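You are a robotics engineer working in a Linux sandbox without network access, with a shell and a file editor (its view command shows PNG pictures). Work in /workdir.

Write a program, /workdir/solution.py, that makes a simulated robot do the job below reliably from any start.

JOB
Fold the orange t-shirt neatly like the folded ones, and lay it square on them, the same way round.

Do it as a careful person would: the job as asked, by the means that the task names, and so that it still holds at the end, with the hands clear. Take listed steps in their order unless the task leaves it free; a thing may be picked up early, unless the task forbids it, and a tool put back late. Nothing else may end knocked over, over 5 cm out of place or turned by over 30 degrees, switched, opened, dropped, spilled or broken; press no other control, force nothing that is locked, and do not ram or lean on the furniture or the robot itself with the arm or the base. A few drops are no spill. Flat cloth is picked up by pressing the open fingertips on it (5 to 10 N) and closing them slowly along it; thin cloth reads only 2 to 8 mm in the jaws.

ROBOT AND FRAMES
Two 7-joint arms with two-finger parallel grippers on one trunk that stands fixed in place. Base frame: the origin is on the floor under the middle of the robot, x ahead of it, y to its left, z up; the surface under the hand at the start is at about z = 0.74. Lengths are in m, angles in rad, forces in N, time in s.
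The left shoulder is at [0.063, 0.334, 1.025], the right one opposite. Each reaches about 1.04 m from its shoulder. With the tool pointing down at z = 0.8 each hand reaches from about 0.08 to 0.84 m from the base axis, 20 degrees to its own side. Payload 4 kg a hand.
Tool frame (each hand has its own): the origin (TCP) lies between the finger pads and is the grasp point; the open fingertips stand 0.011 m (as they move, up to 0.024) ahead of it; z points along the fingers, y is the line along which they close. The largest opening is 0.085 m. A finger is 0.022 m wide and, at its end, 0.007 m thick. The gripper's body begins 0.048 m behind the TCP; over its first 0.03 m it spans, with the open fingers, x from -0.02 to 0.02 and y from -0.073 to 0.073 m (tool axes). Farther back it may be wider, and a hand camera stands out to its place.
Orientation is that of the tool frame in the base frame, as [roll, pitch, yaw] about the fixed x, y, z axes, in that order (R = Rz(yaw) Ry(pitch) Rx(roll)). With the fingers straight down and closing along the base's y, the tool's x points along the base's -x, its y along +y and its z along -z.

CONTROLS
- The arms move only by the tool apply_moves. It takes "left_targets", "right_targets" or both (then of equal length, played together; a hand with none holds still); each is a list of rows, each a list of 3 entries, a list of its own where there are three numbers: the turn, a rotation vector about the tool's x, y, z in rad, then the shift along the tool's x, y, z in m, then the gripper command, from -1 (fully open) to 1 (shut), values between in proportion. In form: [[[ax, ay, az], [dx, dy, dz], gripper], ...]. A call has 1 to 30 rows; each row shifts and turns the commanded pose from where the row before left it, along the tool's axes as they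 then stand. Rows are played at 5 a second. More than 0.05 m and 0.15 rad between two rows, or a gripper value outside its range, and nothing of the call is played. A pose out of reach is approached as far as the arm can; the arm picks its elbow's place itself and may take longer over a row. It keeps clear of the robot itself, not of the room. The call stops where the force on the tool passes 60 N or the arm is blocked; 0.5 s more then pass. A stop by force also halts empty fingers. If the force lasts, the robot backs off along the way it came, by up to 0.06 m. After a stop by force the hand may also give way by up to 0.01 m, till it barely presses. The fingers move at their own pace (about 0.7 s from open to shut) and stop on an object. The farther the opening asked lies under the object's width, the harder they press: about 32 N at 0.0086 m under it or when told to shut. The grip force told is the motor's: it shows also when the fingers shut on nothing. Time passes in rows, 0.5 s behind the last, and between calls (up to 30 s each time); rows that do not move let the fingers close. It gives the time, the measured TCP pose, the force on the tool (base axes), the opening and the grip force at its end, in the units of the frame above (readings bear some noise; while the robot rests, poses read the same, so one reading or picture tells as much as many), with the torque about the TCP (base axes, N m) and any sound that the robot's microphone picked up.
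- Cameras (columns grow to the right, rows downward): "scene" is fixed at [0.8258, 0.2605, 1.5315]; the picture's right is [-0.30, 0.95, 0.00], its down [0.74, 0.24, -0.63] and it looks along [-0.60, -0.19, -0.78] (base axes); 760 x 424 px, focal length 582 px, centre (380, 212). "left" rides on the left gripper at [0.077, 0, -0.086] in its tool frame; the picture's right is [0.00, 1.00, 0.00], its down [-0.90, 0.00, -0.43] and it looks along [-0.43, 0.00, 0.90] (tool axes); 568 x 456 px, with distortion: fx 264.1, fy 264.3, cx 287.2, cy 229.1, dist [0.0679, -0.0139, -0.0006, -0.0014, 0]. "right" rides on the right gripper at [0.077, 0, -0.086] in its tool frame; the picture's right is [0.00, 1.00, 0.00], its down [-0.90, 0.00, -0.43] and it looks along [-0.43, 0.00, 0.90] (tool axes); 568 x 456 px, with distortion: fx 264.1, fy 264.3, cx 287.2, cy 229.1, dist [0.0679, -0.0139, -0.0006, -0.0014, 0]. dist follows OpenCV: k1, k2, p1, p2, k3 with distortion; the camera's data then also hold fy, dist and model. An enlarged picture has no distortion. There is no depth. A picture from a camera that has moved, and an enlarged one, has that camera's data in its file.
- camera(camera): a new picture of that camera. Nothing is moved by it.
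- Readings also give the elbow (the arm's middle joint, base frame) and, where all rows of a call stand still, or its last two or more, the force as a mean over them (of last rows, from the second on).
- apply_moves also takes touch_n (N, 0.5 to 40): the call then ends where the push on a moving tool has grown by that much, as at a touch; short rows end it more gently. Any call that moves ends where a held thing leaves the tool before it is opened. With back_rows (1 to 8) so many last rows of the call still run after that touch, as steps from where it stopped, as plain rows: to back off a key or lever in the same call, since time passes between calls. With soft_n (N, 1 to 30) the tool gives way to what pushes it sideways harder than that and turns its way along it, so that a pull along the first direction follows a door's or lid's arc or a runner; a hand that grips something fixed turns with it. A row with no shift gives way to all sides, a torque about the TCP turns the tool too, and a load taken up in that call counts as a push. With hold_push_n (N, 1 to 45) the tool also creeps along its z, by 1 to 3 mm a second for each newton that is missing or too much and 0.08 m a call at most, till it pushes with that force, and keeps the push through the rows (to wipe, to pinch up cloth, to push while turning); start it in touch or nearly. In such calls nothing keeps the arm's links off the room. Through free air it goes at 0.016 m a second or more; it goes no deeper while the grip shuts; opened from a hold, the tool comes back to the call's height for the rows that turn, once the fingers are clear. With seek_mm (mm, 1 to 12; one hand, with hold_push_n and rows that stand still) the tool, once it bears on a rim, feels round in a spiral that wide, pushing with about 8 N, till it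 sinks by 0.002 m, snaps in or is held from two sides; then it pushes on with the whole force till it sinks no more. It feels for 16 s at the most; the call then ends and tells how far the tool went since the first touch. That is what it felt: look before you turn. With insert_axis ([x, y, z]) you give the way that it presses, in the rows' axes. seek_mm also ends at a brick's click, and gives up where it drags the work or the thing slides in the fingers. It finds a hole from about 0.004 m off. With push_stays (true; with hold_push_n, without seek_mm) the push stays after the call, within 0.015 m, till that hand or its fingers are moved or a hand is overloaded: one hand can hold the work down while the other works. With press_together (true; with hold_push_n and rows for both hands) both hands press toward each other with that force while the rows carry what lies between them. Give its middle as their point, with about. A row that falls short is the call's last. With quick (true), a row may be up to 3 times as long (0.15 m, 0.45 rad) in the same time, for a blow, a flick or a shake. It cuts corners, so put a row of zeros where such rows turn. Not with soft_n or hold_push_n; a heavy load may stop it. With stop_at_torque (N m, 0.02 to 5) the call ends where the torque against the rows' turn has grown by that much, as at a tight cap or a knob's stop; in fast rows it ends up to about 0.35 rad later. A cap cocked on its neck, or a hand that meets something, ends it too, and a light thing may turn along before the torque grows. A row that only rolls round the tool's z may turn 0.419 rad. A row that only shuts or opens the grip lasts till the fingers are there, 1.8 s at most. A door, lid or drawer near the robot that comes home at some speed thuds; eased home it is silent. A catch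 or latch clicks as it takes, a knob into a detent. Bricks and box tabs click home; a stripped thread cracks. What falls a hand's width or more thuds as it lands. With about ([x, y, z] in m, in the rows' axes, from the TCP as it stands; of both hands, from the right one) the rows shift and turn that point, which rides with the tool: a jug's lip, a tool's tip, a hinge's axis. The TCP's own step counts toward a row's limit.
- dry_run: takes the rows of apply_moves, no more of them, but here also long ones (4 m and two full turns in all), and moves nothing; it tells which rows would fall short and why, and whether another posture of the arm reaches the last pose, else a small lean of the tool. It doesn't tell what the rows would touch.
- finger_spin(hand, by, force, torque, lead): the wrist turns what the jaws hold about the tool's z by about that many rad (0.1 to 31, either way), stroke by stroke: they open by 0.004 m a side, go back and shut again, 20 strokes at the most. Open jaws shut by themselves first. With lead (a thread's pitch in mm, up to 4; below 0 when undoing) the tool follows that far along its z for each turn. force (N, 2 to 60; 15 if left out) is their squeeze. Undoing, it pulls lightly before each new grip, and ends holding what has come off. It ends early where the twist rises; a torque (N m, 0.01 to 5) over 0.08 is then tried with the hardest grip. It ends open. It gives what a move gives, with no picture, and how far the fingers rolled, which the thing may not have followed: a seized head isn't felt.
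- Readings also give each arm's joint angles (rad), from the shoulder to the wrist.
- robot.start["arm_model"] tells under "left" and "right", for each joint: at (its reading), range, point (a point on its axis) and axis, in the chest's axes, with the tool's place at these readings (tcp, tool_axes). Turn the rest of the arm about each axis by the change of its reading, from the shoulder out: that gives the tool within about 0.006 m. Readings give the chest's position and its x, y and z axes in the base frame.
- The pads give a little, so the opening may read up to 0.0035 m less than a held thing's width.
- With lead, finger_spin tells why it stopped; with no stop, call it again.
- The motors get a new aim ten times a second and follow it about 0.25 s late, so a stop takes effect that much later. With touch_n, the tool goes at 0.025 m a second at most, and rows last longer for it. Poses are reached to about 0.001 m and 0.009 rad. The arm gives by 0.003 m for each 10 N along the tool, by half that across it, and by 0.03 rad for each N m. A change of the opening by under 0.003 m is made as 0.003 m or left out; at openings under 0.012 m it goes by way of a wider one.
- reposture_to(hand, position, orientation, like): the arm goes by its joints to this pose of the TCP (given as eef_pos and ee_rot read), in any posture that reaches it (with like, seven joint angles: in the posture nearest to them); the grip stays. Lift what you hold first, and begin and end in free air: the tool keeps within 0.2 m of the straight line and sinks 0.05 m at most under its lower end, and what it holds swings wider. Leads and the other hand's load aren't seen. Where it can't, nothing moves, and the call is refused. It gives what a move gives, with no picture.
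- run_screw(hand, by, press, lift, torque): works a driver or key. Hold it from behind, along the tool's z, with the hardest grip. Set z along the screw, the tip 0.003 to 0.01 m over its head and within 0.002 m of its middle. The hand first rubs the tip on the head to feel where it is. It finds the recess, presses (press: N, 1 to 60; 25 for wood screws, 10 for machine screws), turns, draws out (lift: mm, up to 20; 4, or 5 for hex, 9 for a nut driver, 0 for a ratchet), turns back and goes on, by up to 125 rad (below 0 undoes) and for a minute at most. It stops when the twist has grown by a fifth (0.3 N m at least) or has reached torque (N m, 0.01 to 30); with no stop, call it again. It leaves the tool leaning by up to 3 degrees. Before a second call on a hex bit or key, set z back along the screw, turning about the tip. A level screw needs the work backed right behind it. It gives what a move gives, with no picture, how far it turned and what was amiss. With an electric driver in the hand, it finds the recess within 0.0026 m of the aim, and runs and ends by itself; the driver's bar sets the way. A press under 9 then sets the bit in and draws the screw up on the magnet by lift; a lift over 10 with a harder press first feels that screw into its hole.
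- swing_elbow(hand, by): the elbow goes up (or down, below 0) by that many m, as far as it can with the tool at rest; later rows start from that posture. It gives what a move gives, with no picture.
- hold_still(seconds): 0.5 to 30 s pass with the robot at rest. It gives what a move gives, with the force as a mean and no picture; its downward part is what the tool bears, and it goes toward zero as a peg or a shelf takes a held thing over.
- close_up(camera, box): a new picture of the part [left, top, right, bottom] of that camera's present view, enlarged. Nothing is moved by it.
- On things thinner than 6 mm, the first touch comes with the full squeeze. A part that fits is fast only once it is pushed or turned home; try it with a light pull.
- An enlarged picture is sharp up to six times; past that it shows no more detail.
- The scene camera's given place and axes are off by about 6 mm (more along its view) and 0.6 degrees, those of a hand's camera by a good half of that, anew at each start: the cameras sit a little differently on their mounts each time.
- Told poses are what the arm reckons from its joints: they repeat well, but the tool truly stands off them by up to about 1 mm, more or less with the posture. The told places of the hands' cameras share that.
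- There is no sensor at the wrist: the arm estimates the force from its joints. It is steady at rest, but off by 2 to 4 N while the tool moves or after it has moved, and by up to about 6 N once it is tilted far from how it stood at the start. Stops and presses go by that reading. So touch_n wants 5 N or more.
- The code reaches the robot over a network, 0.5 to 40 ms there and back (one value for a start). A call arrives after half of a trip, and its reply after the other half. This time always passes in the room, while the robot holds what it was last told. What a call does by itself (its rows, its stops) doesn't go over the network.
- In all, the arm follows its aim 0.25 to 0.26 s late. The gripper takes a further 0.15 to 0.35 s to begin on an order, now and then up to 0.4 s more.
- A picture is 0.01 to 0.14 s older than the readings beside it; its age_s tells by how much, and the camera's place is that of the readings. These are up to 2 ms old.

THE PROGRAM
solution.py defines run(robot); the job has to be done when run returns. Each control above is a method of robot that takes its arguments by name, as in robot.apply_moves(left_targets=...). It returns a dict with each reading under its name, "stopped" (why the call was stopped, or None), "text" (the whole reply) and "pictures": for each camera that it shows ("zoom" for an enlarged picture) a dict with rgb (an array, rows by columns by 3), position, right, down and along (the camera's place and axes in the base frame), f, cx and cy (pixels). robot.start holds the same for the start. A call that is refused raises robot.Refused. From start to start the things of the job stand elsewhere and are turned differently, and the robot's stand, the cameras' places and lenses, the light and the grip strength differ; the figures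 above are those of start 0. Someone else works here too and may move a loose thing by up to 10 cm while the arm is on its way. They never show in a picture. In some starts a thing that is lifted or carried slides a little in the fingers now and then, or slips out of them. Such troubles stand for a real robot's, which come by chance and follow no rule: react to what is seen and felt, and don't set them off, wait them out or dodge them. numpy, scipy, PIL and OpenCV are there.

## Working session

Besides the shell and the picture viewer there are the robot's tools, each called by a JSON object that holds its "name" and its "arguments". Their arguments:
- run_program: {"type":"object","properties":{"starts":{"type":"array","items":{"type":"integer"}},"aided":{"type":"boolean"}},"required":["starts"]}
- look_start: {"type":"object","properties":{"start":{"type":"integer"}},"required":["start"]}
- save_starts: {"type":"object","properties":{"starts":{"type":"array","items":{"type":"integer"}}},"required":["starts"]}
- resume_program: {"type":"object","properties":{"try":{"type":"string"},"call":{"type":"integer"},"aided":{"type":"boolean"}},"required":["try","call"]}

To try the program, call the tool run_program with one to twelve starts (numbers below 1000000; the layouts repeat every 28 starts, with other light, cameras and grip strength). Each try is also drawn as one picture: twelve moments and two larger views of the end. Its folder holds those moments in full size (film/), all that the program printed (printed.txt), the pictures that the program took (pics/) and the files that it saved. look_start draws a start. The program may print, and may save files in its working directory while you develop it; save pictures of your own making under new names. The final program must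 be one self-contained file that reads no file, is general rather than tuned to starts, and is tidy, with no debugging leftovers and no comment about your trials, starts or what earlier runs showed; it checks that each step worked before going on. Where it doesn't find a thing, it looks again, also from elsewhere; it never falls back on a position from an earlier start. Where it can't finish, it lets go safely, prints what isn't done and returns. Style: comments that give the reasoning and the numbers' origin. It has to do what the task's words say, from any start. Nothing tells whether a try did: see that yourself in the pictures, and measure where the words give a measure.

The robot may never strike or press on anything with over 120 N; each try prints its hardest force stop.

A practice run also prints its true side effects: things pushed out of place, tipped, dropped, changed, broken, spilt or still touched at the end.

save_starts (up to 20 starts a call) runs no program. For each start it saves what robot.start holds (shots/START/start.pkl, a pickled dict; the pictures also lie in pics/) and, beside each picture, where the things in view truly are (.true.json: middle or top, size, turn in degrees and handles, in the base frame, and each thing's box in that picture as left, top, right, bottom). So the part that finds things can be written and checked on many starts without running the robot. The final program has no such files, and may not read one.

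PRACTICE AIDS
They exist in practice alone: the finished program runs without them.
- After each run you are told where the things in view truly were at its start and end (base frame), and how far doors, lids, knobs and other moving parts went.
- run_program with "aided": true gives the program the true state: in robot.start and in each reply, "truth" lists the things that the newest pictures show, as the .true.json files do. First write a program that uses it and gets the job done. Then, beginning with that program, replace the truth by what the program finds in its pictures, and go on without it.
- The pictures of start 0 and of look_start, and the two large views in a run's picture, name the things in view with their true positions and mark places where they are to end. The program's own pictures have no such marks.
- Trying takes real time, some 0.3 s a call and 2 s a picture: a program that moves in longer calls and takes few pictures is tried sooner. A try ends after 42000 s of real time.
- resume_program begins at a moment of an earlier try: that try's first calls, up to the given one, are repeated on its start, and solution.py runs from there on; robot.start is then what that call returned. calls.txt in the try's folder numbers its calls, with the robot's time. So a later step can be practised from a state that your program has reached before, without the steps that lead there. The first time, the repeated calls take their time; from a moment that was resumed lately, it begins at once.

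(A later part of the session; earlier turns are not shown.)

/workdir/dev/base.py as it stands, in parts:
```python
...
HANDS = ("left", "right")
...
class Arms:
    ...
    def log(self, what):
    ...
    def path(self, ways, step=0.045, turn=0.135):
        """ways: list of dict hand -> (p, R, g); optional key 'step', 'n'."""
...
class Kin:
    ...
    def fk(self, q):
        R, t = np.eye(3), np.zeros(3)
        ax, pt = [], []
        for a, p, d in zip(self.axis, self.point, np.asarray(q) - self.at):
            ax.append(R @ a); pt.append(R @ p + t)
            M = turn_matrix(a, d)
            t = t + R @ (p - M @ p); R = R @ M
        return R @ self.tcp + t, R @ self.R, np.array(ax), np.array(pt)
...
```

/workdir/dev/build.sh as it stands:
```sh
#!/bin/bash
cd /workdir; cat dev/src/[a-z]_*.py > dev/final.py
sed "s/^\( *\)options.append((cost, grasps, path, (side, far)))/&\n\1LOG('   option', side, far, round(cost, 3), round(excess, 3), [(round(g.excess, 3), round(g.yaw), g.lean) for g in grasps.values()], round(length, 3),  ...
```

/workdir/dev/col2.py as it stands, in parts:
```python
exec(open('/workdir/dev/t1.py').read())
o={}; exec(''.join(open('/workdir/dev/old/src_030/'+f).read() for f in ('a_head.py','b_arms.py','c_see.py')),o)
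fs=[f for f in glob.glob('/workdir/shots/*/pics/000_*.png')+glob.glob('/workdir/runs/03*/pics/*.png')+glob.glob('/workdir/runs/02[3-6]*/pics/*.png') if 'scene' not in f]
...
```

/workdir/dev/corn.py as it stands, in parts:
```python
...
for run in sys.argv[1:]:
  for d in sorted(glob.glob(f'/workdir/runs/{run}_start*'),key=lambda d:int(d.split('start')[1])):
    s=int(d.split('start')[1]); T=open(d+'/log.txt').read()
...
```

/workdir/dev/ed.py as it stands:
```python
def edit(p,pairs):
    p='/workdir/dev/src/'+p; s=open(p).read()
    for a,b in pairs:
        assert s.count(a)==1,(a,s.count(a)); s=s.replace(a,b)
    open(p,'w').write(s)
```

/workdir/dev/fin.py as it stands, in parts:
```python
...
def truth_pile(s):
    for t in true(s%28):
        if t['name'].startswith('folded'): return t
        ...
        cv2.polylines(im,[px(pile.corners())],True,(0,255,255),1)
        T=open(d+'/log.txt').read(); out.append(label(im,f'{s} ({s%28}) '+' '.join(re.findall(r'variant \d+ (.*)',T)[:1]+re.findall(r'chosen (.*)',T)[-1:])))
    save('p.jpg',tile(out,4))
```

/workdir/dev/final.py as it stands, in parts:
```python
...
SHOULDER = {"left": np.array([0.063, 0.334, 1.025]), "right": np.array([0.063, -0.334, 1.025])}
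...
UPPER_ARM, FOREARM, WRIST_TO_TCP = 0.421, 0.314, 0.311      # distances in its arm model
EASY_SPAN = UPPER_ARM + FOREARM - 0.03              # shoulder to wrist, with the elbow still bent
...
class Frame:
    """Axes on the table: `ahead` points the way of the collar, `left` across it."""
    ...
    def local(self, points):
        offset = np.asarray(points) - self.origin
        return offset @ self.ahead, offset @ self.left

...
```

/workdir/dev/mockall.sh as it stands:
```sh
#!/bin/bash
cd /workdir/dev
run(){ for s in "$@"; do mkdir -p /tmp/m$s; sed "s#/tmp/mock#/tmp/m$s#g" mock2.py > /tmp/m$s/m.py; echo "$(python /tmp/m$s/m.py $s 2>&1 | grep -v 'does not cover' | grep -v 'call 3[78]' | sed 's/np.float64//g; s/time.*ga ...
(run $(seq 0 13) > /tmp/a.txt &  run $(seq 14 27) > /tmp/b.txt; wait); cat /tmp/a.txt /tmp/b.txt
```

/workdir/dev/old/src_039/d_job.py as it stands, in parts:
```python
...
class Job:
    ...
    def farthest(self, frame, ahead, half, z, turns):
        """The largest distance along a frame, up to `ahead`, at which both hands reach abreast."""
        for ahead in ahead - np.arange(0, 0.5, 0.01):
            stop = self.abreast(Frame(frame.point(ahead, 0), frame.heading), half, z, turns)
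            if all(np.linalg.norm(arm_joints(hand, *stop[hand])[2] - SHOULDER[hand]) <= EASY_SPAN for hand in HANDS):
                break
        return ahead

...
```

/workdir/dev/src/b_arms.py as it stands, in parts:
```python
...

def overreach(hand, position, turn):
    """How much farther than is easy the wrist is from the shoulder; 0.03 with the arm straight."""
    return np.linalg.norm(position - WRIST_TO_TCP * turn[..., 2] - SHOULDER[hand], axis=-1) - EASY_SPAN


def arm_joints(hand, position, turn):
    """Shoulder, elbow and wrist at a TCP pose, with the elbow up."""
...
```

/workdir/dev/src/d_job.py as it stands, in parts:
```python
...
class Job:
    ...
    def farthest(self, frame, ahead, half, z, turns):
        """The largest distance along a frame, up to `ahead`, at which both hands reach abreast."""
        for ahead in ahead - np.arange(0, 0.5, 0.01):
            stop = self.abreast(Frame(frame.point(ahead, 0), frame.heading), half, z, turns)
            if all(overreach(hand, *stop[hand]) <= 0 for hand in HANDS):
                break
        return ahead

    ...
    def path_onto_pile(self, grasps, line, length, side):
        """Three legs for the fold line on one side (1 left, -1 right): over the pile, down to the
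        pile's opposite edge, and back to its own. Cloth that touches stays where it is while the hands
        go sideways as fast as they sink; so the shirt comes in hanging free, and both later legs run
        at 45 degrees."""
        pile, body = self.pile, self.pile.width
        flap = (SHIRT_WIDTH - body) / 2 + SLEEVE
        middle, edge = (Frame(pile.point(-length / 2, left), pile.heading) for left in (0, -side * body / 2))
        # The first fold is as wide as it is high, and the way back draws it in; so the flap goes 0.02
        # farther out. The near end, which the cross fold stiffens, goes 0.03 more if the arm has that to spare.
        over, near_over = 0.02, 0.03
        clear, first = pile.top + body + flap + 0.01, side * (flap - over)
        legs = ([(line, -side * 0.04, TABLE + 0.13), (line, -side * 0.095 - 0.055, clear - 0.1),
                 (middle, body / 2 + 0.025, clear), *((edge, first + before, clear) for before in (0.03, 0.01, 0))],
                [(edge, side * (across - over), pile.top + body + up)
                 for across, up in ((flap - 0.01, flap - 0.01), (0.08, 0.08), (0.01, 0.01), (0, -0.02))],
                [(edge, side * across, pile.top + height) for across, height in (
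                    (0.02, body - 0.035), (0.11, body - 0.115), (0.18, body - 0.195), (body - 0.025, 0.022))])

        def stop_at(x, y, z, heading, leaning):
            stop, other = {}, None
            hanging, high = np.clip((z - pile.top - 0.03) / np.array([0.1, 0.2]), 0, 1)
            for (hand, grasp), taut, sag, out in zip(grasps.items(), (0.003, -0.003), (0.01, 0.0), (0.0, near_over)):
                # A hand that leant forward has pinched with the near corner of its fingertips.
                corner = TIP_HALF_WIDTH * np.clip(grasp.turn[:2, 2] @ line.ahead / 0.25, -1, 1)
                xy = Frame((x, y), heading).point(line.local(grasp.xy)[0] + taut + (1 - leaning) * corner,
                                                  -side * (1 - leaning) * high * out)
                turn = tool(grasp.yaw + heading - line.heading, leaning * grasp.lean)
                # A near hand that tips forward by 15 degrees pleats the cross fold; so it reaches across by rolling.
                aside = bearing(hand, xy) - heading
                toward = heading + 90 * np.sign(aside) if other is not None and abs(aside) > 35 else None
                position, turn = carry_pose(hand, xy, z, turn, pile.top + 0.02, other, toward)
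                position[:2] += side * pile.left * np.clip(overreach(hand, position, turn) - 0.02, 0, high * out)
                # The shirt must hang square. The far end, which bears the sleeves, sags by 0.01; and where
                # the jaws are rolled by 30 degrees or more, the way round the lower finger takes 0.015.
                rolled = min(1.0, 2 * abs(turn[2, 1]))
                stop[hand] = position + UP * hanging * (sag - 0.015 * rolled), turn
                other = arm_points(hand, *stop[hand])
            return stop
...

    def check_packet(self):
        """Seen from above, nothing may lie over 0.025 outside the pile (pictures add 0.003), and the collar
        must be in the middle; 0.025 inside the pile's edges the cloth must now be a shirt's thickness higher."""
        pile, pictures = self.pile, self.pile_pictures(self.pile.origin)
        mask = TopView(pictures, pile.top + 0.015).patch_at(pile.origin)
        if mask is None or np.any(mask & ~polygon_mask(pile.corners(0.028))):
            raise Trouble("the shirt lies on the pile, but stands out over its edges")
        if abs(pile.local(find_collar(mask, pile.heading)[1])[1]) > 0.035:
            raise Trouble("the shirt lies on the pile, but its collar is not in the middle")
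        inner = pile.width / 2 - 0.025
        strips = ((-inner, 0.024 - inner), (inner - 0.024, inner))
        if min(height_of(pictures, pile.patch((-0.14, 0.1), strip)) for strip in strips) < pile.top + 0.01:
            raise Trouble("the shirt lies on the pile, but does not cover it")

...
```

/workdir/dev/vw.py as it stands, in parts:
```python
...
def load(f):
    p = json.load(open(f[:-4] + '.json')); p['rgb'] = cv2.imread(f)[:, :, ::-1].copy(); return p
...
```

View /workdir/v/p.jpg

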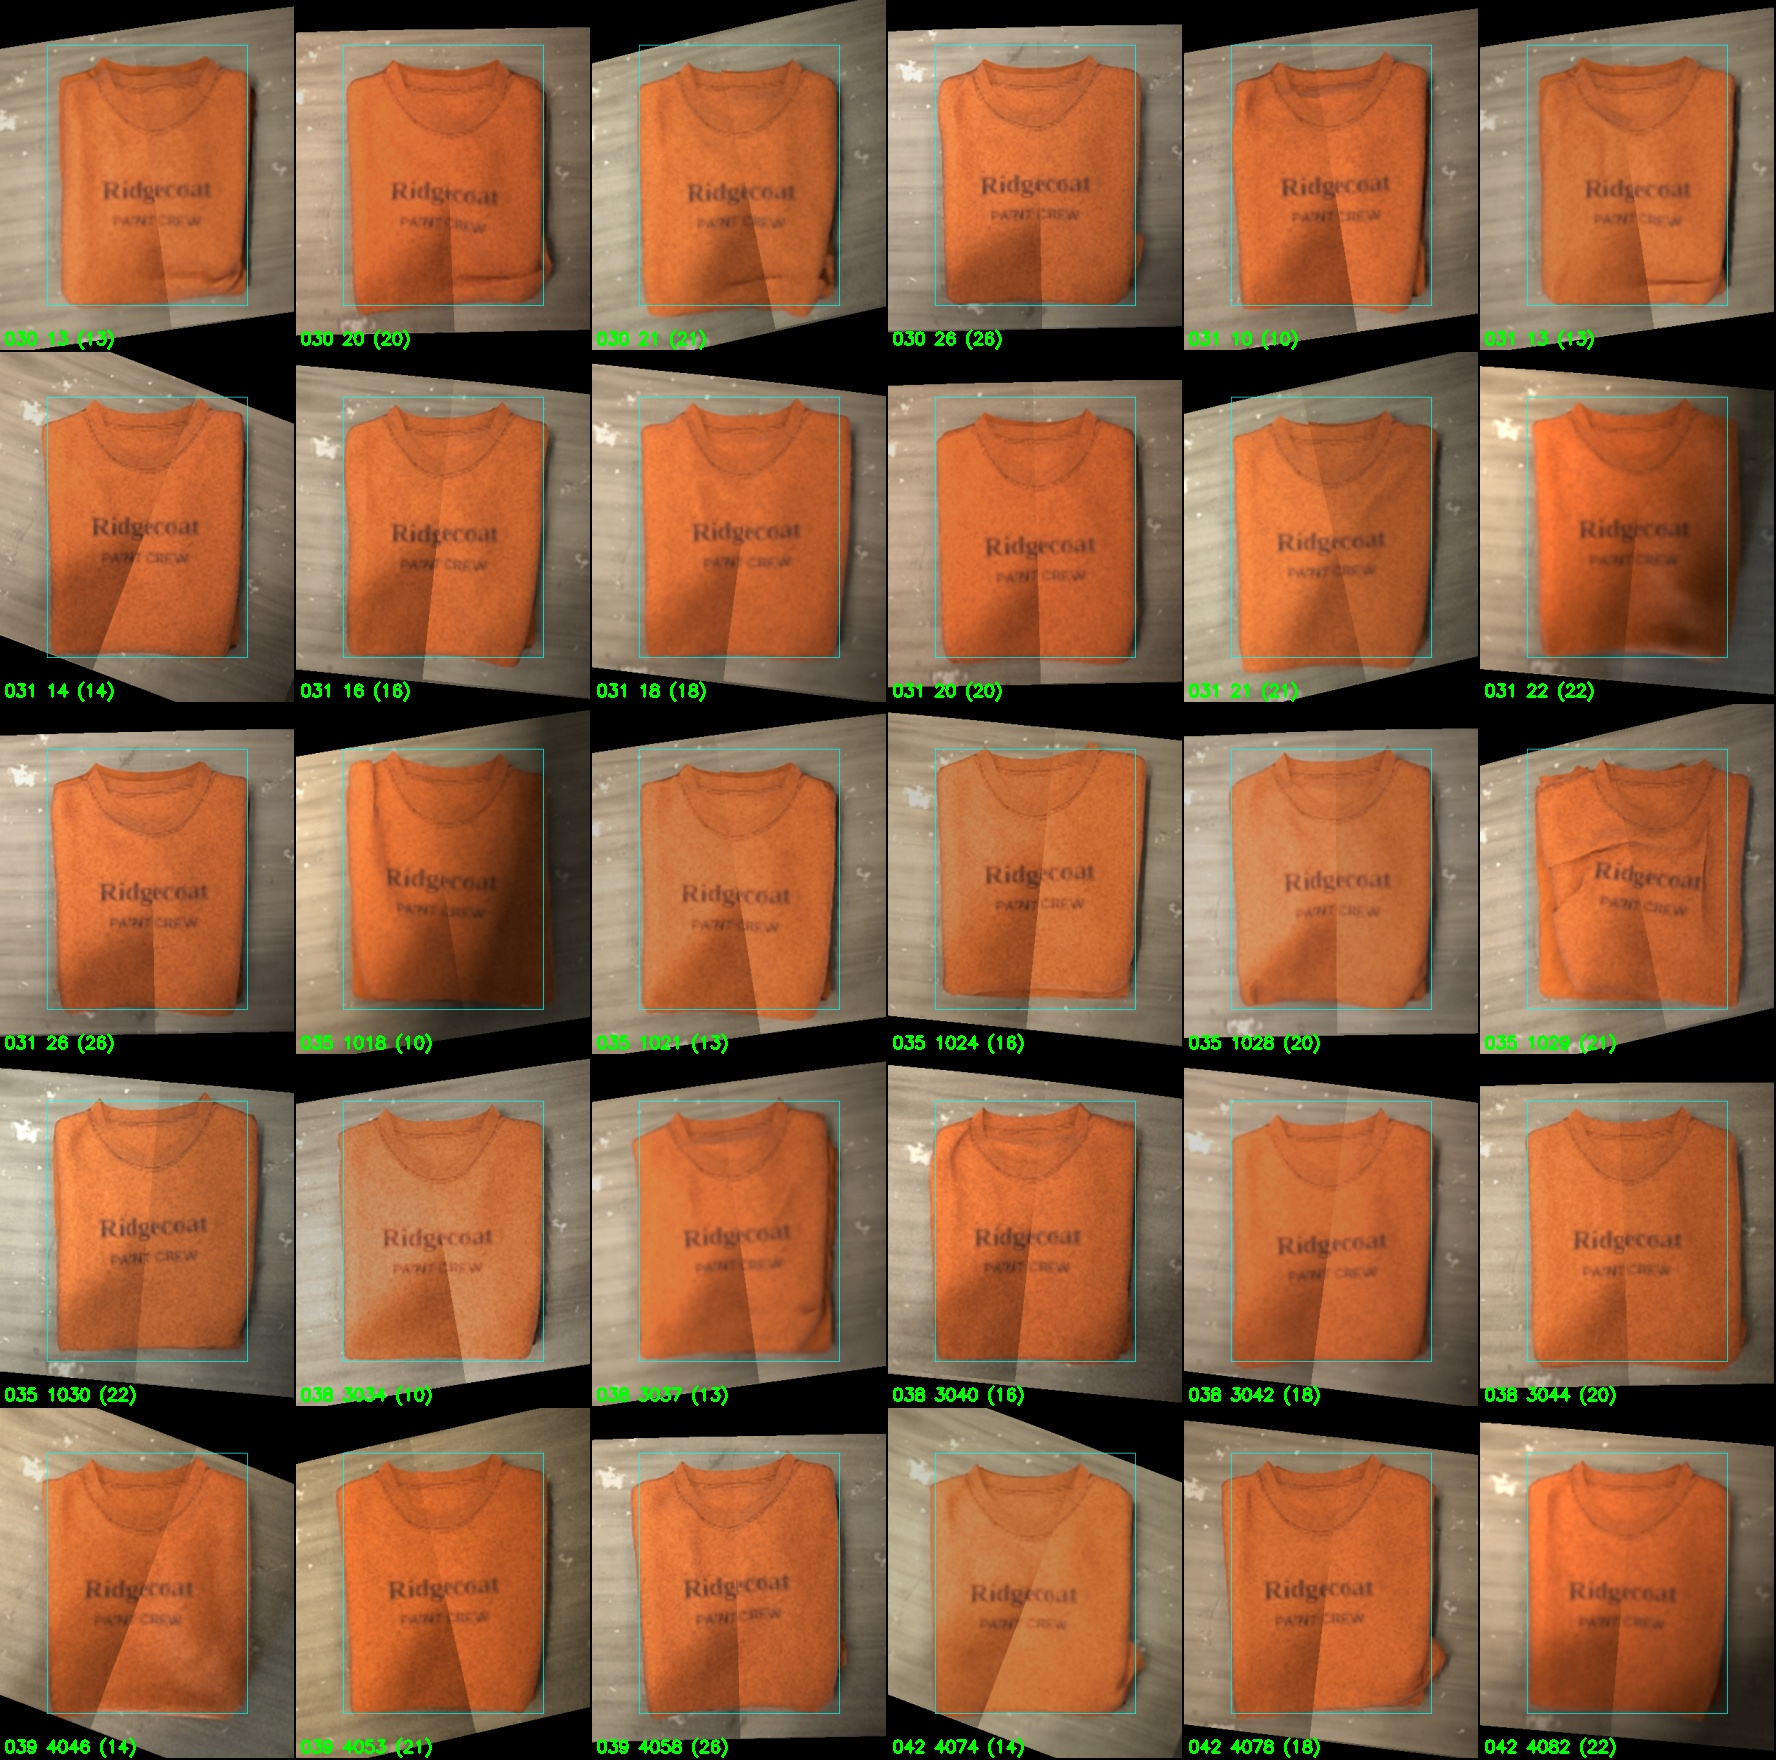

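```bash
cd /workdir; cat dev/base.py | head -60; cat dev/lean.py; ls runs/031_start18; grep -n "def path_onto_pile" -A50 dev/old/src_030/d_job.py | head -70
```

```text
import time, pickle, json
import numpy as np
import cv2
from scipy.spatial.transform import Rotation as Rot, Slerp

HANDS = ("left", "right")
OPEN, SHUT = -1.0, 1.0
DOWN = np.diag([-1.0, 1.0, -1.0])

def rz(a): return Rot.from_rotvec([0, 0, a]).as_matrix()
def ry(a): return Rot.from_rotvec([0, a, 0]).as_matrix()
def rx(a): return Rot.from_rotvec([a, 0, 0]).as_matrix()
def grip_for(width): return float(np.clip(1 - 2 * width / 0.085, -1, 1))
D = np.radians

class Arms:
    def __init__(self, robot):
        self.robot = robot
        self.last = robot.start
        self.grip = {h: (OPEN if robot.start[h + "_gripper_width"] > 0.02 else SHUT) for h in HANDS}
        self.t0 = time.time()
        self.n = 0
        self.aim = {}
    def pos(self, h): return np.array(self.last[h + "_eef_pos"], float)
    def rot(self, h): return Rot.from_euler("xyz", self.last[h + "_ee_rot"]).as_matrix()
    def width(self, h): return self.last[h + "_gripper_width"]
    def force(self, h): return np.array(self.last[h + "_ft_force"], float)
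    def cmd(self, h):
        p, R = self.pos(h), self.rot(h)
        a = self.aim.get(h)
        if a is not None and np.linalg.norm(a[0] - p) < 0.009 and Rot.from_matrix(a[1].T @ R).magnitude() < 0.06: return a
        return p, R
    def rows(self, h, poses):
        p, R = self.cmd(h)
        out = []
        for q, S, g in poses:
            out.append([Rot.from_matrix(R.T @ S).as_rotvec().tolist(), (R.T @ (q - p)).tolist(), float(g)])
            p, R = q, S
        return out
    def play(self, tracks, **kw):
        n = len(next(iter(tracks.values())))
        for i in range(0, n, 30):
            args = {h + "_targets": self.rows(h, t[i:i + 30]) for h, t in tracks.items()}
            self.last = self.robot.apply_moves(**args, **kw)
            for h, t in tracks.items():
                self.grip[h] = t[i:i + 30][-1][2]
                self.aim[h] = None if self.last['stopped'] or 'hold_push_n' in kw else t[i:i + 30][-1][:2]
            self.log('move')
            if self.last["stopped"]: break
        return self.last
    def log(self, what):
        r = self.last
        self.n += 1
        with open('log.txt', 'a') as f:
            extra = [l for l in r["text"].split("\n") if not l.startswith(("time:", "left_", "right_", "chest")) and "joints allow" not in l]
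            print(f"[{time.strftime('%H:%M:%S')} {time.time()-self.t0:5.0f}s] t={r['time']} {what} stop={(r['stopped'] or '')[:90]}", *[f"{h[0]} {np.round(r[h+'_eef_pos'],3).tolist()} w={r[h+'_gripper_width']} F={r[h+'_ft_force']}" for h in HANDS], extra, file=f)
            print('       J', *[np.round(r[h+'_joint angles'],2).tolist() for h in HANDS], file=f)
            for t in r.get('truth', []) or []:
                if isinstance(t, dict) and t['name'] == 'orange t-shirt': print('       T', {k: v for k, v in t.items() if k in ('own_corners','neck','lies_open')}, file=f)
    def path(self, ways, step=0.045, turn=0.135):
# lean.py RUN [starts]: each hand's fingers (in the pile's frame) at the hang, and how the cloth hung
import sys,re,ast,pickle
exec(open('/workdir/dev/fin.py').read().split("if __name__")[0])
from base import Kin
for d in sorted(glob.glob(f'/workdir/runs/{sys.argv[1]}_start*'),key=lambda d:int(d.split('start')[1])):
    s=d.split('start')[1]
    if len(sys.argv)>2 and s not in sys.argv[2:]: continue
    T=open(d+'/log.txt').read()
    if '>> fold_onto_pile' not in T or 'option' not in T: continue
    st=pickle.load(open(f'/workdir/shots/{int(s)%28}/start.pkl','rb'))
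    K={h:Kin(st,h) for h in HANDS}
    pile=pile_from_log(d)
    L=T[T.rindex('>> fold_onto_pile'):]
    if '>> carry' not in L: continue
    L=L[L.index('>> carry'):].split('>> carry')[1].split('\n')
    J=[l for l in L if l.strip().startswith('J ')][-1]; q=dict(zip(HANDS,eval(J.strip()[2:].replace('] [','], ['))))
    m=[re.match(r'(#\d+).* l (\[.*?\]).* r (\[.*?\])',l) for l in L]; m=[x for x in m if x][-1]; P=dict(left=np.array(eval(m[2])),right=np.array(eval(m[3])))
    t=[ast.literal_eval(l.strip()[2:]) for l in L if l.startswith('       T')]
    out=s.rjust(3)
    hs=sorted(HANDS,key=lambda h:-pile.local(P[h][:2])[0]); tips={}
    for h in hs:
        R=K[h].fk(np.array(q[h]))[1]; z=R[:,2]; tips[h]=P[h]+0.024*z
        out+=f" {h[0]} fwd {np.degrees(np.arctan2(z[:2]@pile.ahead,-z[2])):4.0f} side {np.degrees(np.arcsin(z[:2]@pile.left)):4.0f} tip ({pile.local(tips[h][:2])[0]*1000:4.0f},{(tips[h][2]-.779)*1000:4.0f}) |"
    if t:
        t=t[-1]; a=lambda p:pile.local(np.array(p[:2]))[0]*1000; c=t['own_corners']
        out+=f" neck-slR {a(t['neck'])-a(c[2]):4.0f} neck-slL {a(t['neck'])-a(c[3]):4.0f} neck {a(t['neck']):4.0f} slR {a(c[2]):4.0f} neck below far tip {(tips[hs[0]][2]-t['neck'][2])*1000:4.0f} hemR {a(c[1]):4.0f}"
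    print(out)
calls.txt
film
film.png
log.txt
pics
printed.txt
solution.py
370:    def path_onto_pile(self, grasps, line, length, side):
371-        """Three legs for the fold line on one side (1 left, -1 right): over the pile, down to the
372-        pile's opposite edge, and back to its own. Cloth that touches stays where it is while the hands
373-        go sideways as fast as they sink; so the shirt comes in hanging free, and both later legs run
374-        at 45 degrees."""
375-        pile, body = self.pile, self.pile.width
376-        flap = (SHIRT_WIDTH - body) / 2 + SLEEVE
377-        middle, edge = (Frame(pile.point(-length / 2, left), pile.heading) for left in (0, -side * body / 2))
378-        # The fold is as wide as it is high, and the way back draws it in; so the flap goes 0.02 farther out.
379-        over = V["over"]
380-        clear, first = pile.top + body + flap + 0.01, side * (flap - over)
381-        legs = ([(line, -side * 0.04, TABLE + 0.13), (line, -side * 0.095 - 0.055, clear - 0.1), (middle, body / 2 + 0.025, clear),
382-                 *((edge, first + before, clear) for before in (0.03, 0.01, 0))],
383-                [(edge, side * (across - over), pile.top + body + up)
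384-                 for across, up in ((flap - 0.01, flap - 0.01), (0.08, 0.08), (0.01, 0.01), (0, -0.02))],
385-                [(edge, side * across, pile.top + height) for across, height in (
386-                    (0.02, body - 0.035), (0.11, body - 0.115), (0.18, body - 0.195), (body - 0.025, 0.022))])
387-
388-        def stop_at(x, y, z, heading, leaning):
389-            stop, other = {}, None
390-            hanging = np.clip((z - pile.top - 0.03) / 0.1, 0, 1)
391-            for (hand, grasp), taut, sag in zip(grasps.items(), (0.003, -0.003), (V["base"], 0.0)):
392-                xy = Frame((x, y), heading).point(line.local(grasp.xy)[0] + taut, 0)
393-                turn = tool(grasp.yaw + heading - line.heading, leaning * grasp.lean)
394-                position, turn = carry_pose(hand, xy, z, turn, pile.top, other)
395-                # The shirt must hang square. The far end, which bears the sleeves, sags by 0.01; and where
396-                # the jaws are rolled by 30 degrees or more, the way round the lower finger takes 0.015.
397-                rolled = min(1.0, 2 * abs(turn[2, 1]))
398-                stop[hand] = position + UP * hanging * (sag - V["k"] * rolled), turn
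399-                other = arm_points(hand, *stop[hand])
400-            return stop
401-        # The hands straighten up on their way to the pile, where the arms have more room.
402-        # A hand's lean must suit every place on the way, so the stops lie 0.08 apart at most.
403-        last, path = None, []
404-        for leg in legs:
405-            path.append([])
406-            for frame, left, z in leg:
407-                station = np.array([*frame.point(0, left), z, frame.heading, frame is line])
408-                last = station if last is None else last
409-                count = int(np.linalg.norm((station - last)[:3]) / 0.08) + 1
410-                path[-1] += [stop_at(*between) for between in np.linspace(last, station, count + 1)[1:]]
411-                last = station
412-        return path
413-
414-    def fold_onto_pile(self):
415-        """Hang the doubled shirt by one of its long fold lines and lay it on the pile in a zigzag.
416-        The hands stand in line; of both fold lines and both orders of the hands, the easiest is taken."""
417-        legs = lead = None
418-
419-        def plan():
420-            nonlocal legs, lead
```

```bash
cd /workdir; cat > dev/tips.py <<'E'
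# tips.py RUN...: fingertips at the ends of the three legs in the true pile's frame
import sys,re,ast,pickle
exec(open('/workdir/dev/fin.py').read().split("if __name__")[0])
from base import Kin
for run in sys.argv[1:]:
 for d in sorted(glob.glob(f'/workdir/runs/{run}_start*'),key=lambda d:int(d.split('start')[1])):
    s=d.split('start')[1]
    T=open(d+'/log.txt').read()
    if 'chosen' not in T or 'check_packet' not in T: continue
    st=pickle.load(open(f'/workdir/shots/{int(s)%28}/start.pkl','rb'))
    K={h:Kin(st,h) for h in HANDS}
    P=truth_pile(int(s)); pile=Frame(P['centre'][:2],P['yaw']+90)
    way=re.findall('chosen (.*)',T)[-1]
    L=T[T.rindex('chosen'):].split('>> check_packet')[0].split('>> carry')[1:]
    out=f'{run} {s:>4} {int(s)%28:2} {way:>8}'
    for leg in L[:3]:
        leg=leg.split('camera scene')[0].split('\n')
        J=[l for l in leg if l.strip().startswith('J ')][-1]; q=dict(zip(HANDS,eval(J.strip()[2:].replace('] [','], ['))))
        m=[re.match(r'(#\d+).* l (\[.*?\]).* r (\[.*?\])',l) for l in leg]; m=[x for x in m if x][-1]; Q=dict(left=np.array(eval(m[2])),right=np.array(eval(m[3])))
        for h in sorted(HANDS,key=lambda h:-pile.local(Q[h][:2])[0]):
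            R=K[h].fk(np.array(q[h]))[1]; z=R[:,2]; t=Q[h]+0.024*z; a,l=pile.local(t[:2])
            out+=f" {a*1e3:4.0f} {l*1e3:4.0f} {(t[2]-.779)*1e3:3.0f} f{np.degrees(np.arcsin(z[:2]@pile.ahead)):3.0f} s{np.degrees(np.arcsin(z[:2]@pile.left)):3.0f}|"
        out+='|'
    print(out)
E
python dev/tips.py 031 039 042 | sort -k4,5 -k3,3n -s
```

```text
039 4032  0   1 left  102   16 451 f 33 s-39| -163    1 451 f  8 s  1||   99 -153 255 f 30 s-47| -170 -167 254 f  0 s -0||  101  115  22 f 10 s-10| -166  119  21 f -0 s -0||
039 4033  1   1 left  115   15 450 f 41 s-34| -155   -5 449 f  5 s  1||  115 -153 252 f 39 s-45| -159 -174 251 f  1 s -1||  118  115  21 f 19 s-14| -161  112  19 f  0 s -0||
042 4062  2   1 left  117   12 446 f 23 s-53| -154  -22 444 f  5 s -3||  119 -155 246 f 23 s-67| -157 -189 248 f -0 s -0||  118  111  21 f 10 s-18| -160  107  18 f -0 s -0||
039 4035  3   1 left  112   13 448 f 36 s-41| -162   -2 449 f  7 s -0||  109 -154 252 f 34 s-53| -167 -171 249 f  0 s -0||  116  112  21 f 16 s-15| -163  112  19 f -0 s -1||
042 4064  4   1 left  114   11 445 f 19 s-47| -159  -19 445 f  5 s -3||  113 -156 252 f 19 s-61| -165 -186 251 f  0 s -0||  112  113  17 f  5 s -9| -165  115  16 f -4 s -0||
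039 4037  5   1 left  110   13 448 f 31 s-42| -160   -7 446 f  6 s -0||  110 -154 248 f 30 s-52| -163 -173 250 f  0 s -0||  109  115  19 f 11 s-13| -166  113  17 f  0 s  0||
042 4066  6   1 left  104   12 450 f 23 s-47| -159  -19 449 f  7 s -3||  105 -154 253 f 22 s-59| -165 -186 254 f  0 s -0||  105  114  23 f  6 s-10| -166  114  19 f  0 s -0||
039 4040  8   1 left  108   12 449 f 34 s-34| -161   -8 448 f  6 s  1||  110 -154 252 f 32 s-42| -163 -175 251 f  0 s  0||  107  116  20 f  9 s -8| -165  115  16 f -0 s -0||
042 4072 12   1 left   93   11 449 f 43 s-39| -165  -26 446 f  6 s  0||   93 -155 245 f 40 s-50| -168 -191 251 f -0 s  0||   97  111  27 f 24 s-18| -169  109  16 f  0 s -0||
039 4049 17   1 left  116   13 448 f 22 s-44| -160   -4 448 f  7 s -2||  119 -154 250 f 21 s-54| -159 -176 252 f  0 s -1||  113  112  19 f  4 s -8| -168  109  21 f -6 s -1||
039 4055 23   1 left   95   13 446 f 37 s-36| -163   -7 444 f  6 s  1||   95 -154 251 f 34 s-45| -169 -171 249 f -0 s -0||   99  114  19 f 15 s-14| -168  114  17 f  0 s -0||
042 4085 25   1 left  112   10 452 f 38 s-36| -158  -21 450 f  6 s  1||  116 -155 256 f 35 s-44| -157 -188 254 f  0 s -0||  117  118  19 f 14 s-12| -160  113  17 f -0 s -0||
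042 4087 27   1 left  111   13 448 f 24 s-38| -160  -16 448 f  7 s -1||  108 -156 249 f 22 s-47| -167 -181 251 f  1 s -0||  104  113  19 f  2 s -3| -163  118  19 f -0 s -0||
031   11 11  -1 left   89  -19 455 f 41 s-20| -165  -19 449 f  9 s  3||   95  150 260 f 19 s -6| -165  146 248 f  9 s  8||   97 -118  22 f 23 s-15| -161 -118  18 f  9 s  0||
042 4071 11  -1 left  114   -5 457 f 43 s-20| -146   25 434 f  1 s 34||  116  160 259 f 21 s -6| -149  189 241 f  0 s 18||  117 -112  21 f 25 s-16| -151 -106  15 f  1 s  1||
042 4075 15  -1 left  101   -4 458 f 28 s-19| -164   27 439 f -0 s 24||   99  160 263 f  3 s -1| -163  191 246 f -0 s 14||   98 -111  18 f  9 s -7| -166 -109  18 f  0 s  0||
031   10 10  1 right  106    9 457 f 23 s  1| -168    6 427 f  1 s-54||   98 -159 255 f  2 s -0| -168 -162 230 f  3 s-60||   93  112  14 f -0 s  0| -170  107  14 f -0 s -3||
031   13 13  1 right  118   -0 463 f 32 s  3| -147    1 434 f 15 s-43||  121 -168 260 f 12 s -2| -148 -168 235 f 15 s-46||  115   99  16 f  0 s -1| -147  100  20 f 12 s -6||
031   14 14  1 right  105   10 453 f 16 s -9| -162   10 430 f -3 s-77||   99 -160 253 f  6 s -5| -167 -156 227 f -0 s-84||   98  111  16 f  0 s -0| -166  111  19 f -3 s-19||
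039 4046 14  1 right  118    8 458 f 18 s -9| -162   -4 436 f -0 s-88||  114 -157 262 f  7 s -6| -164 -168 247 f -1 s-89||  111  116  19 f  0 s  0| -164  115  17 f  0 s-25||
042 4074 14  1 right  116   11 456 f 15 s -8| -158  -15 434 f  0 s-90||  108 -155 260 f  6 s -5| -166 -157 237 f -1 s-89||  108  116  17 f  0 s -0| -162  116  19 f -0 s-25||
031   16 16  1 right  117    5 460 f 19 s -4| -163   11 434 f -1 s-54||  109 -161 260 f  3 s -2| -167 -158 236 f -1 s-66||  109  108  17 f -0 s -0| -160  111  19 f -1 s -6||
031   18 18  1 right  101    3 460 f 23 s -7| -167    9 436 f -1 s-60||  101 -165 260 f  9 s -5| -167 -163 237 f  6 s-82||   98  109  15 f -0 s  0| -172  106  17 f -0 s-16||
042 4078 18  1 right  118   11 457 f 25 s -6| -160  -15 432 f  0 s-64||  117 -155 260 f 11 s -6| -162 -179 236 f  0 s-90||  110  116  18 f  0 s -0| -167  113  19 f  0 s-15||
031   20 20  1 right  114    2 456 f 16 s -3| -164    3 430 f -5 s-59||  106 -164 258 f  0 s -1| -168 -165 235 f  3 s-69||  106  110  12 f  0 s -0| -169  105  16 f  0 s-10||
031   21 21  1 right   95    5 457 f 16 s -0| -174    2 430 f  1 s-53||   93 -159 256 f -0 s -0| -171 -165 234 f  4 s-60||   85  111  13 f  0 s -1| -178  106  13 f  0 s -4||
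039 4053 21  1 right  113    9 465 f 18 s  0| -157   -9 433 f  2 s-57||  109 -159 261 f  0 s -0| -162 -180 241 f  0 s-68||  105  117  19 f  0 s  0| -167  107  16 f -0 s -4||
031   22 22  1 right  105   -2 463 f 15 s -4| -164   -6 436 f -2 s-66||  103 -166 265 f  0 s  0| -164 -171 240 f  0 s-69||   98  107  17 f -0 s  0| -165  103  17 f  0 s -9||
042 4082 22  1 right  111    5 459 f 16 s -4| -161  -19 435 f -1 s-72||  103 -158 261 f  0 s -0| -167 -185 238 f -1 s-74||  104  113  18 f -1 s  0| -162  114  16 f -0 s -9||
031   26 26  1 right  120   11 456 f 25 s -5| -156    4 426 f  4 s-59||  121 -160 255 f 11 s -5| -157 -165 231 f 10 s-77||  109  111  12 f -0 s -0| -163  103  15 f  0 s-16||
039 4058 26  1 right  118    8 462 f 27 s -5| -161  -12 433 f  1 s-66||  122 -159 262 f 11 s -5| -159 -179 237 f  2 s-88||  108  117  17 f  0 s -0| -170  105  18 f  0 s-15||
039 4047 15 -1 right  115    2 466 f 41 s 15| -152   23 445 f -1 s-16||  124  165 268 f 33 s 20| -148  185 259 f  0 s -1||  115 -111  19 f  7 s  2| -158 -104  18 f -0 s -8||
042 4079 19 -1 right  120   -8 461 f 27 s 14| -163   19 446 f  1 s-14||  122  157 260 f 15 s 12| -166  184 257 f  0 s -0||  117 -116  22 f  0 s -0| -167 -115  20 f -0 s  1||
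```

```bash
cd /workdir; cat > /tmp/e.py <<'E'
import sys; sys.path.insert(0,'dev')
from ed import edit
edit('b_arms.py',[
('''def overreach(hand, position, turn):
    """How much farther than is easy the wrist is from the shoulder; 0.03 with the arm straight."""
    return np.linalg.norm(position - WRIST_TO_TCP * turn[..., 2] - SHOULDER[hand], axis=-1) - EASY_SPAN


''',''),
])
edit('d_job.py',[
('''            if all(overreach(hand, *stop[hand]) <= 0 for hand in HANDS):
''','''            if all(np.linalg.norm(arm_joints(hand, *stop[hand])[2] - SHOULDER[hand]) <= EASY_SPAN for hand in HANDS):
'''),
('''        # The first fold is as wide as it is high, and the way back draws it in; so the flap goes 0.02
        # farther out. The near end, which the cross fold stiffens, goes 0.03 more if the arm has that to spare.
        over, near_over = 0.02, 0.03
''','''        # The first fold is as wide as it is high, and the way back draws it in; so the flap goes 0.015
        # farther out, and 0.035 more at the near end, which the cross fold stiffens.
        over, near_over = 0.015, 0.035
'''),
('''                position[:2] += side * pile.left * np.clip(overreach(hand, position, turn) - 0.02, 0, high * out)
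''','''                # From jaws that are rolled level, the stiff end stands out that much by itself.
                position[:2] += side * pile.left * high * out * turn[2, 1] ** 2
'''),
])
E
python /tmp/e.py && bash dev/build.sh && awk 'length>120' dev/final.py; grep -n "def path_onto_pile" -A56 dev/final.py; cd dev && ./mockall.sh | sed 's/  SHORT call .. phase 1[^]]*][^]]*]//g' | cut -c1-250
```

```text
946:    def path_onto_pile(self, grasps, line, length, side):
947-        """Three legs for the fold line on one side (1 left, -1 right): over the pile, down to the
948-        pile's opposite edge, and back to its own. Cloth that touches stays where it is while the hands
949-        go sideways as fast as they sink; so the shirt comes in hanging free, and both later legs run
950-        at 45 degrees."""
951-        pile, body = self.pile, self.pile.width
952-        flap = (SHIRT_WIDTH - body) / 2 + SLEEVE
953-        middle, edge = (Frame(pile.point(-length / 2, left), pile.heading) for left in (0, -side * body / 2))
954-        # The first fold is as wide as it is high, and the way back draws it in; so the flap goes 0.015
955-        # farther out, and 0.035 more at the near end, which the cross fold stiffens.
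956-        over, near_over = 0.015, 0.035
957-        clear, first = pile.top + body + flap + 0.01, side * (flap - over)
958-        legs = ([(line, -side * 0.04, TABLE + 0.13), (line, -side * 0.095 - 0.055, clear - 0.1),
959-                 (middle, body / 2 + 0.025, clear), *((edge, first + before, clear) for before in (0.03, 0.01, 0))],
960-                [(edge, side * (across - over), pile.top + body + up)
961-                 for across, up in ((flap - 0.01, flap - 0.01), (0.08, 0.08), (0.01, 0.01), (0, -0.02))],
962-                [(edge, side * across, pile.top + height) for across, height in (
963-                    (0.02, body - 0.035), (0.11, body - 0.115), (0.18, body - 0.195), (body - 0.025, 0.022))])
964-
965-        def stop_at(x, y, z, heading, leaning):
966-            stop, other = {}, None
967-            hanging, high = np.clip((z - pile.top - 0.03) / np.array([0.1, 0.2]), 0, 1)
968-            for (hand, grasp), taut, sag, out in zip(grasps.items(), (0.003, -0.003), (0.01, 0.0), (0.0, near_over)):
969-                # A hand that leant forward has pinched with the near corner of its fingertips.
970-                corner = TIP_HALF_WIDTH * np.clip(grasp.turn[:2, 2] @ line.ahead / 0.25, -1, 1)
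971-                xy = Frame((x, y), heading).point(line.local(grasp.xy)[0] + taut + (1 - leaning) * corner,
972-                                                  -side * (1 - leaning) * high * out)
973-                turn = tool(grasp.yaw + heading - line.heading, leaning * grasp.lean)
974-                # A near hand that tips forward by 15 degrees pleats the cross fold; so it reaches across by rolling.
975-                aside = bearing(hand, xy) - heading
976-                toward = heading + 90 * np.sign(aside) if other is not None and abs(aside) > 35 else None
977-                position, turn = carry_pose(hand, xy, z, turn, pile.top + 0.02, other, toward)
978-                # From jaws that are rolled level, the stiff end stands out that much by itself.
979-                position[:2] += side * pile.left * high * out * turn[2, 1] ** 2
980-                # The shirt must hang square. The far end, which bears the sleeves, sags by 0.01; and where
981-                # the jaws are rolled by 30 degrees or more, the way round the lower finger takes 0.015.
982-                rolled = min(1.0, 2 * abs(turn[2, 1]))
983-                stop[hand] = position + UP * hanging * (sag - 0.015 * rolled), turn
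984-                other = arm_points(hand, *stop[hand])
985-            return stop
986-        # The hands straighten up on their way to the pile, where the arms have more room.
987-        # A hand's lean must suit every place on the way, so the stops lie 0.08 apart at most.
988-        last, path = None, []
989-        for leg in legs:
990-            path.append([])
991-            for frame, left, z in leg:
992-                station = np.array([*frame.point(0, left), z, frame.heading, frame is line])
993-                last = station if last is None else last
994-                count = int(np.linalg.norm((station - last)[:3]) / 0.08) + 1
995-                path[-1] += [stop_at(*between) for between in np.linspace(last, station, count + 1)[1:]]
996-                last = station
997-        return path
998-
999-    def fold_onto_pile(self):
1000-        """Hang the doubled shirt by one of its long fold lines and lay it on the pile in a zigzag.
1001-        The hands stand in line; of both fold lines and both orders of the hands, the easiest is taken."""
1002-        legs, failed = None, list(self.ways_tried)
start 0  ((0.11), 123) cpu 16   1 right 0.017 0.006 6 27 0 6| 1 left 0.005 0.005 0 0 0 0| -1 right 0.062 0.007 0 0 0 0| -1 left 0.057 0.002 0 0 0 0| 1 left| END 
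 start 1  ((0.133), 125) cpu 16   1 right 0.009 0.005 0 18 0 0| 1 left 0.0 0.0 0 0 0 0| -1 right 0.061 0.006 0 0 0 0| -1 left 0.056 0.001 0 0 0 0| 1 left| END 
start 2  ((0.119), 124) cpu 15   1 right 0.023 0.007 6 33 0 12| 1 left 0.003 0.003 0 0 0 0| -1 right 0.059 0.004 0 0 0 0| -1 left 0.055 0.0 0 6 0 0| 1 left| END 
start 3  ((0.107), 123) cpu 17   1 right 0.014 0.006 6 24 0 3| 1 left 0.001 0.001 0 0 0 0| -1 right 0.058 0.003 0 0 0 0| -1 left 0.057 0.002 0 0 0 0| 1 left| END 
 start 4  ((0.134), 129) cpu 17   1 right 0.01 0.007 0 15 0 0| 1 left 0.0 0.0 0 0 0 0| -1 right 0.062 0.007 0 0 0 0| -1 left 0.055 0.0 0 0 0 0| 1 left| END 
 start 5  ((0.132), 128) cpu 18   1 right 0.01 0.005 0 21 0 3| 1 left 0.0 0.0 0 0 0 0| -1 right 0.061 0.006 0 0 0 0| -1 left 0.055 0.0 0 0 0 0| 1 left| END 
start 6  ((0.117), 127) cpu 17   1 right 0.146 0.005 6 36 -132 42| 1 left 0.004 0.004 0 0 0 0| -1 right 0.06 0.005 0 0 0 0| -1 left 0.059 0.004 0 0 0 0| 1 left| END 
start 7  ((0.121), 125) cpu 17   1 right 0.014 0.005 6 24 0 6| 1 left 0.0 0.0 0 0 0 0| -1 right 0.059 0.004 0 0 0 0| -1 left 0.057 0.0 0 12 0 0| 1 left| END 
start 8  ((0.119), 123) cpu 19   1 right 0.032 0.006 12 39 0 15| 1 left 0.002 0.002 0 0 0 0| -1 right 0.061 0.006 0 0 0 0| -1 left 0.056 0.001 0 0 0 0| 1 left| END 
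start 9  ((0.113), 124) cpu 19   1 right 0.019 0.008 6 27 0 6| 1 left 0.0 0.0 0 0 0 0| -1 right 0.063 0.008 0 0 0 0| -1 left 0.058 0.003 0 0 0 0| 1 left| END 
start 10  ((0.129), 141) cpu 18   1 right 0.01 0.005 6 18 0 0| 1 left 0.049 0.049 0 0 0 0| -1 right 0.059 0.004 0 0 0 0| -1 left 0.099 0.041 0 15 0 0| 1 right| END 
start 11  ((0.137), 134) cpu 18   1 right 0.163 0.003 0.052 48 60 0 0| 1 left 0.084 0.004 0 0 36 60| -1 right 0.075 0.002 6 33 0 15| -1 left 0.069 0.004 0 0 12 21| -1 left| END 
 start 12  ((0.14), 131) cpu 17   1 right 0.007 0.007 0 6 0 0| 1 left 0.012 0.012 0 0 0 0| -1 right 0.062 0.007 0 0 0 0| -1 left 0.058 0.003 0 0 0 0| 1 right| END 
start 13  ((0.129), 124) cpu 17   1 right 0.018 0.004 6 30 0 9| 1 left 0.025 0.025 0 0 0 0| -1 right 0.058 0.003 0 0 0 0| -1 left 0.073 0.017 0 9 0 0| 1 right| END 
 start 14  ((0.13), 130) cpu 15   1 right 0.02 0.019 0 9 0 0| 1 left 0.052 0.052 0 0 0 0| -1 right 0.061 0.006 0 0 0 0| -1 left 0.083 0.027 0 9 0 0| 1 right| END 
start 15  ((0.103), 83) cpu 16   1 right 0.241 0.02 0.096 54 60 0 0| 1 left 0.124 0.003 0 0 54 57| -1 right 0.084 0.004 12 39 0 15| -1 left 0.084 0.002 0 0 24 30| -1 left| END 
 start 16  ((0.133), 142) cpu 16   1 right 0.007 0.006 0 9 0 0| 1 left 0.037 0.037 0 0 0 0| -1 right 0.06 0.005 0 0 0 0| -1 left 0.076 0.019 0 12 0 0| 1 right| END 
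  start 17  ((0.134), 128) cpu 17   1 right 0.009 0.005 6 15 0 0| 1 left 0.004 0.004 0 0 0 0| -1 right 0.065 0.01 0 0 0 0| -1 left 0.055 0.0 0 0 0 0| 1 left| END 
 start 18  ((0.141), 141) cpu 17   1 right 0.003 0.003 0 3 0 0| 1 left 0.081 0.081 0 0 0 0| -1 right 0.061 0.006 0 0 0 0| -1 left 0.121 0.063 0 15 0 0| 1 right| END 
 start 19  ((0.142), 132) cpu 18   1 right 0.128 0.003 54 60 0 0| 1 left 0.151 0.002 0 0 66 48| -1 right 0.059 0.001 6 15 0 0| -1 left 0.059 0.004 0 0 0 0| -1 left| END 
start 20  ((0.139), 142) cpu 18   1 right 0.009 0.009 0 0 0 0| 1 left 0.054 0.054 0 0 0 0| -1 right 0.062 0.007 0 0 0 0| -1 left 0.094 0.037 0 12 0 0| 1 right| END 
start 21  ((0.142), 129) cpu 17   1 right 0.006 0.006 0 0 0 0| 1 left 0.049 0.049 0 0 0 0| -1 right 0.06 0.005 0 0 0 0| -1 left 0.09 0.035 0 3 0 0| 1 right| END 
start 22  ((0.134), 142) cpu 16   1 right 0.005 0.005 0 0 0 0| 1 left 0.028 0.028 0 0 0 0| -1 right 0.061 0.006 0 0 0 0| -1 left 0.061 0.006 0 3 0 0| 1 right| END 
 start 23  ((0.132), 129) cpu 18   1 right 0.012 0.007 0 21 0 3| 1 left 0.0 0.0 0 0 0 0| -1 right 0.062 0.007 0 0 0 0| -1 left 0.056 0.001 0 0 0 0| 1 left| END 
 start 24  ((0.131), 126) cpu 17   1 right 0.011 0.006 6 18 0 0| 1 left 0.0 0.0 0 0 0 0| -1 right 0.062 0.007 0 0 0 0| -1 left 0.056 0.001 0 0 0 0| 1 left| END 
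 start 25  ((0.118), 123) cpu 18   1 right 0.066 0.006 6 39 -36 18| 1 left 0.005 0.005 0 0 0 0| -1 right 0.058 0.003 0 0 0 0| -1 left 0.056 0.001 0 3 0 0| 1 left| END 
start 26  ((0.134), 129) cpu 18   1 right 0.005 0.003 0 12 0 0| 1 left 0.097 0.097 0 0 0 0| -1 right 0.064 0.009 0 0 0 0| -1 left 0.148 0.083 0 27 0 9| 1 right| END 
start 27  ((0.116), 124) cpu 17   1 right 0.154 0.014 6 36 -132 42| 1 left 0.005 0.005 0 0 0 0| -1 right 0.062 0.007 0 0 0 0| -1 left 0.055 0.0 0 0 0 0| 1 left| END 
```

```bash
cd /workdir; cat > /tmp/e.py <<'E'
import sys; sys.path.insert(0,'dev')
from ed import edit
edit('d_job.py',[
('''            for (hand, grasp), taut, sag, out in zip(grasps.items(), (0.003, -0.003), (0.01, 0.0), (0.0, near_over)):
''','''            outward = -side * (1 - leaning) * high * near_over
            for (hand, grasp), taut, sag, out in zip(grasps.items(), (0.003, -0.003), (0.01, 0.0), (0.0, outward)):
'''),
('''taut + (1 - leaning) * corner,
                                                  -side * (1 - leaning) * high * out)
''','''taut + (1 - leaning) * corner, out)
'''),
('''position[:2] += side * pile.left * high * out * turn[2, 1] ** 2''','''position[:2] -= out * turn[2, 1] ** 2 * pile.left'''),
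])
E
python /tmp/e.py && bash dev/build.sh && awk 'length>120' dev/final.py; cd dev; for s in 14 11; do python mock2.py $s; grep option /tmp/mock/log.txt | cut -c1-40; done; cd ..; cp -r dev/src dev/old/src_043; cp dev/final.py solution.py; python -m pyflakes solution.py 2>&1 | head
```

```text
  SHORT call 55 phase 1 left 0.003 5 [0.907 0.31  0.847] [ 0.03  1.4   0.22  0.03 -0.23  1.31 -1.59]
Not done: the shirt lies on the pile, but does not cover it.
start 14 time 220 calls 153 releases 4 gap (np.float64(0.13), 130) cpu 18
   option 1 right 0.02 0.019 [(np.float6
   option 1 left 0.052 0.052 [(np.float6
   option -1 right 0.061 0.006 [(np.floa
   option -1 left 0.083 0.027 [(np.float
Not done: the shirt lies on the pile, but does not cover it.
start 11 time 217 calls 152 releases 4 gap (np.float64(0.137), 134) cpu 16
   option 1 right 0.163 0.003 [(np.float
   option 1 left 0.084 0.004 [(np.float6
   option -1 right 0.075 0.002 [(np.floa
   option -1 left 0.069 0.004 [(np.float
python3.13: No module named pyflakes
```

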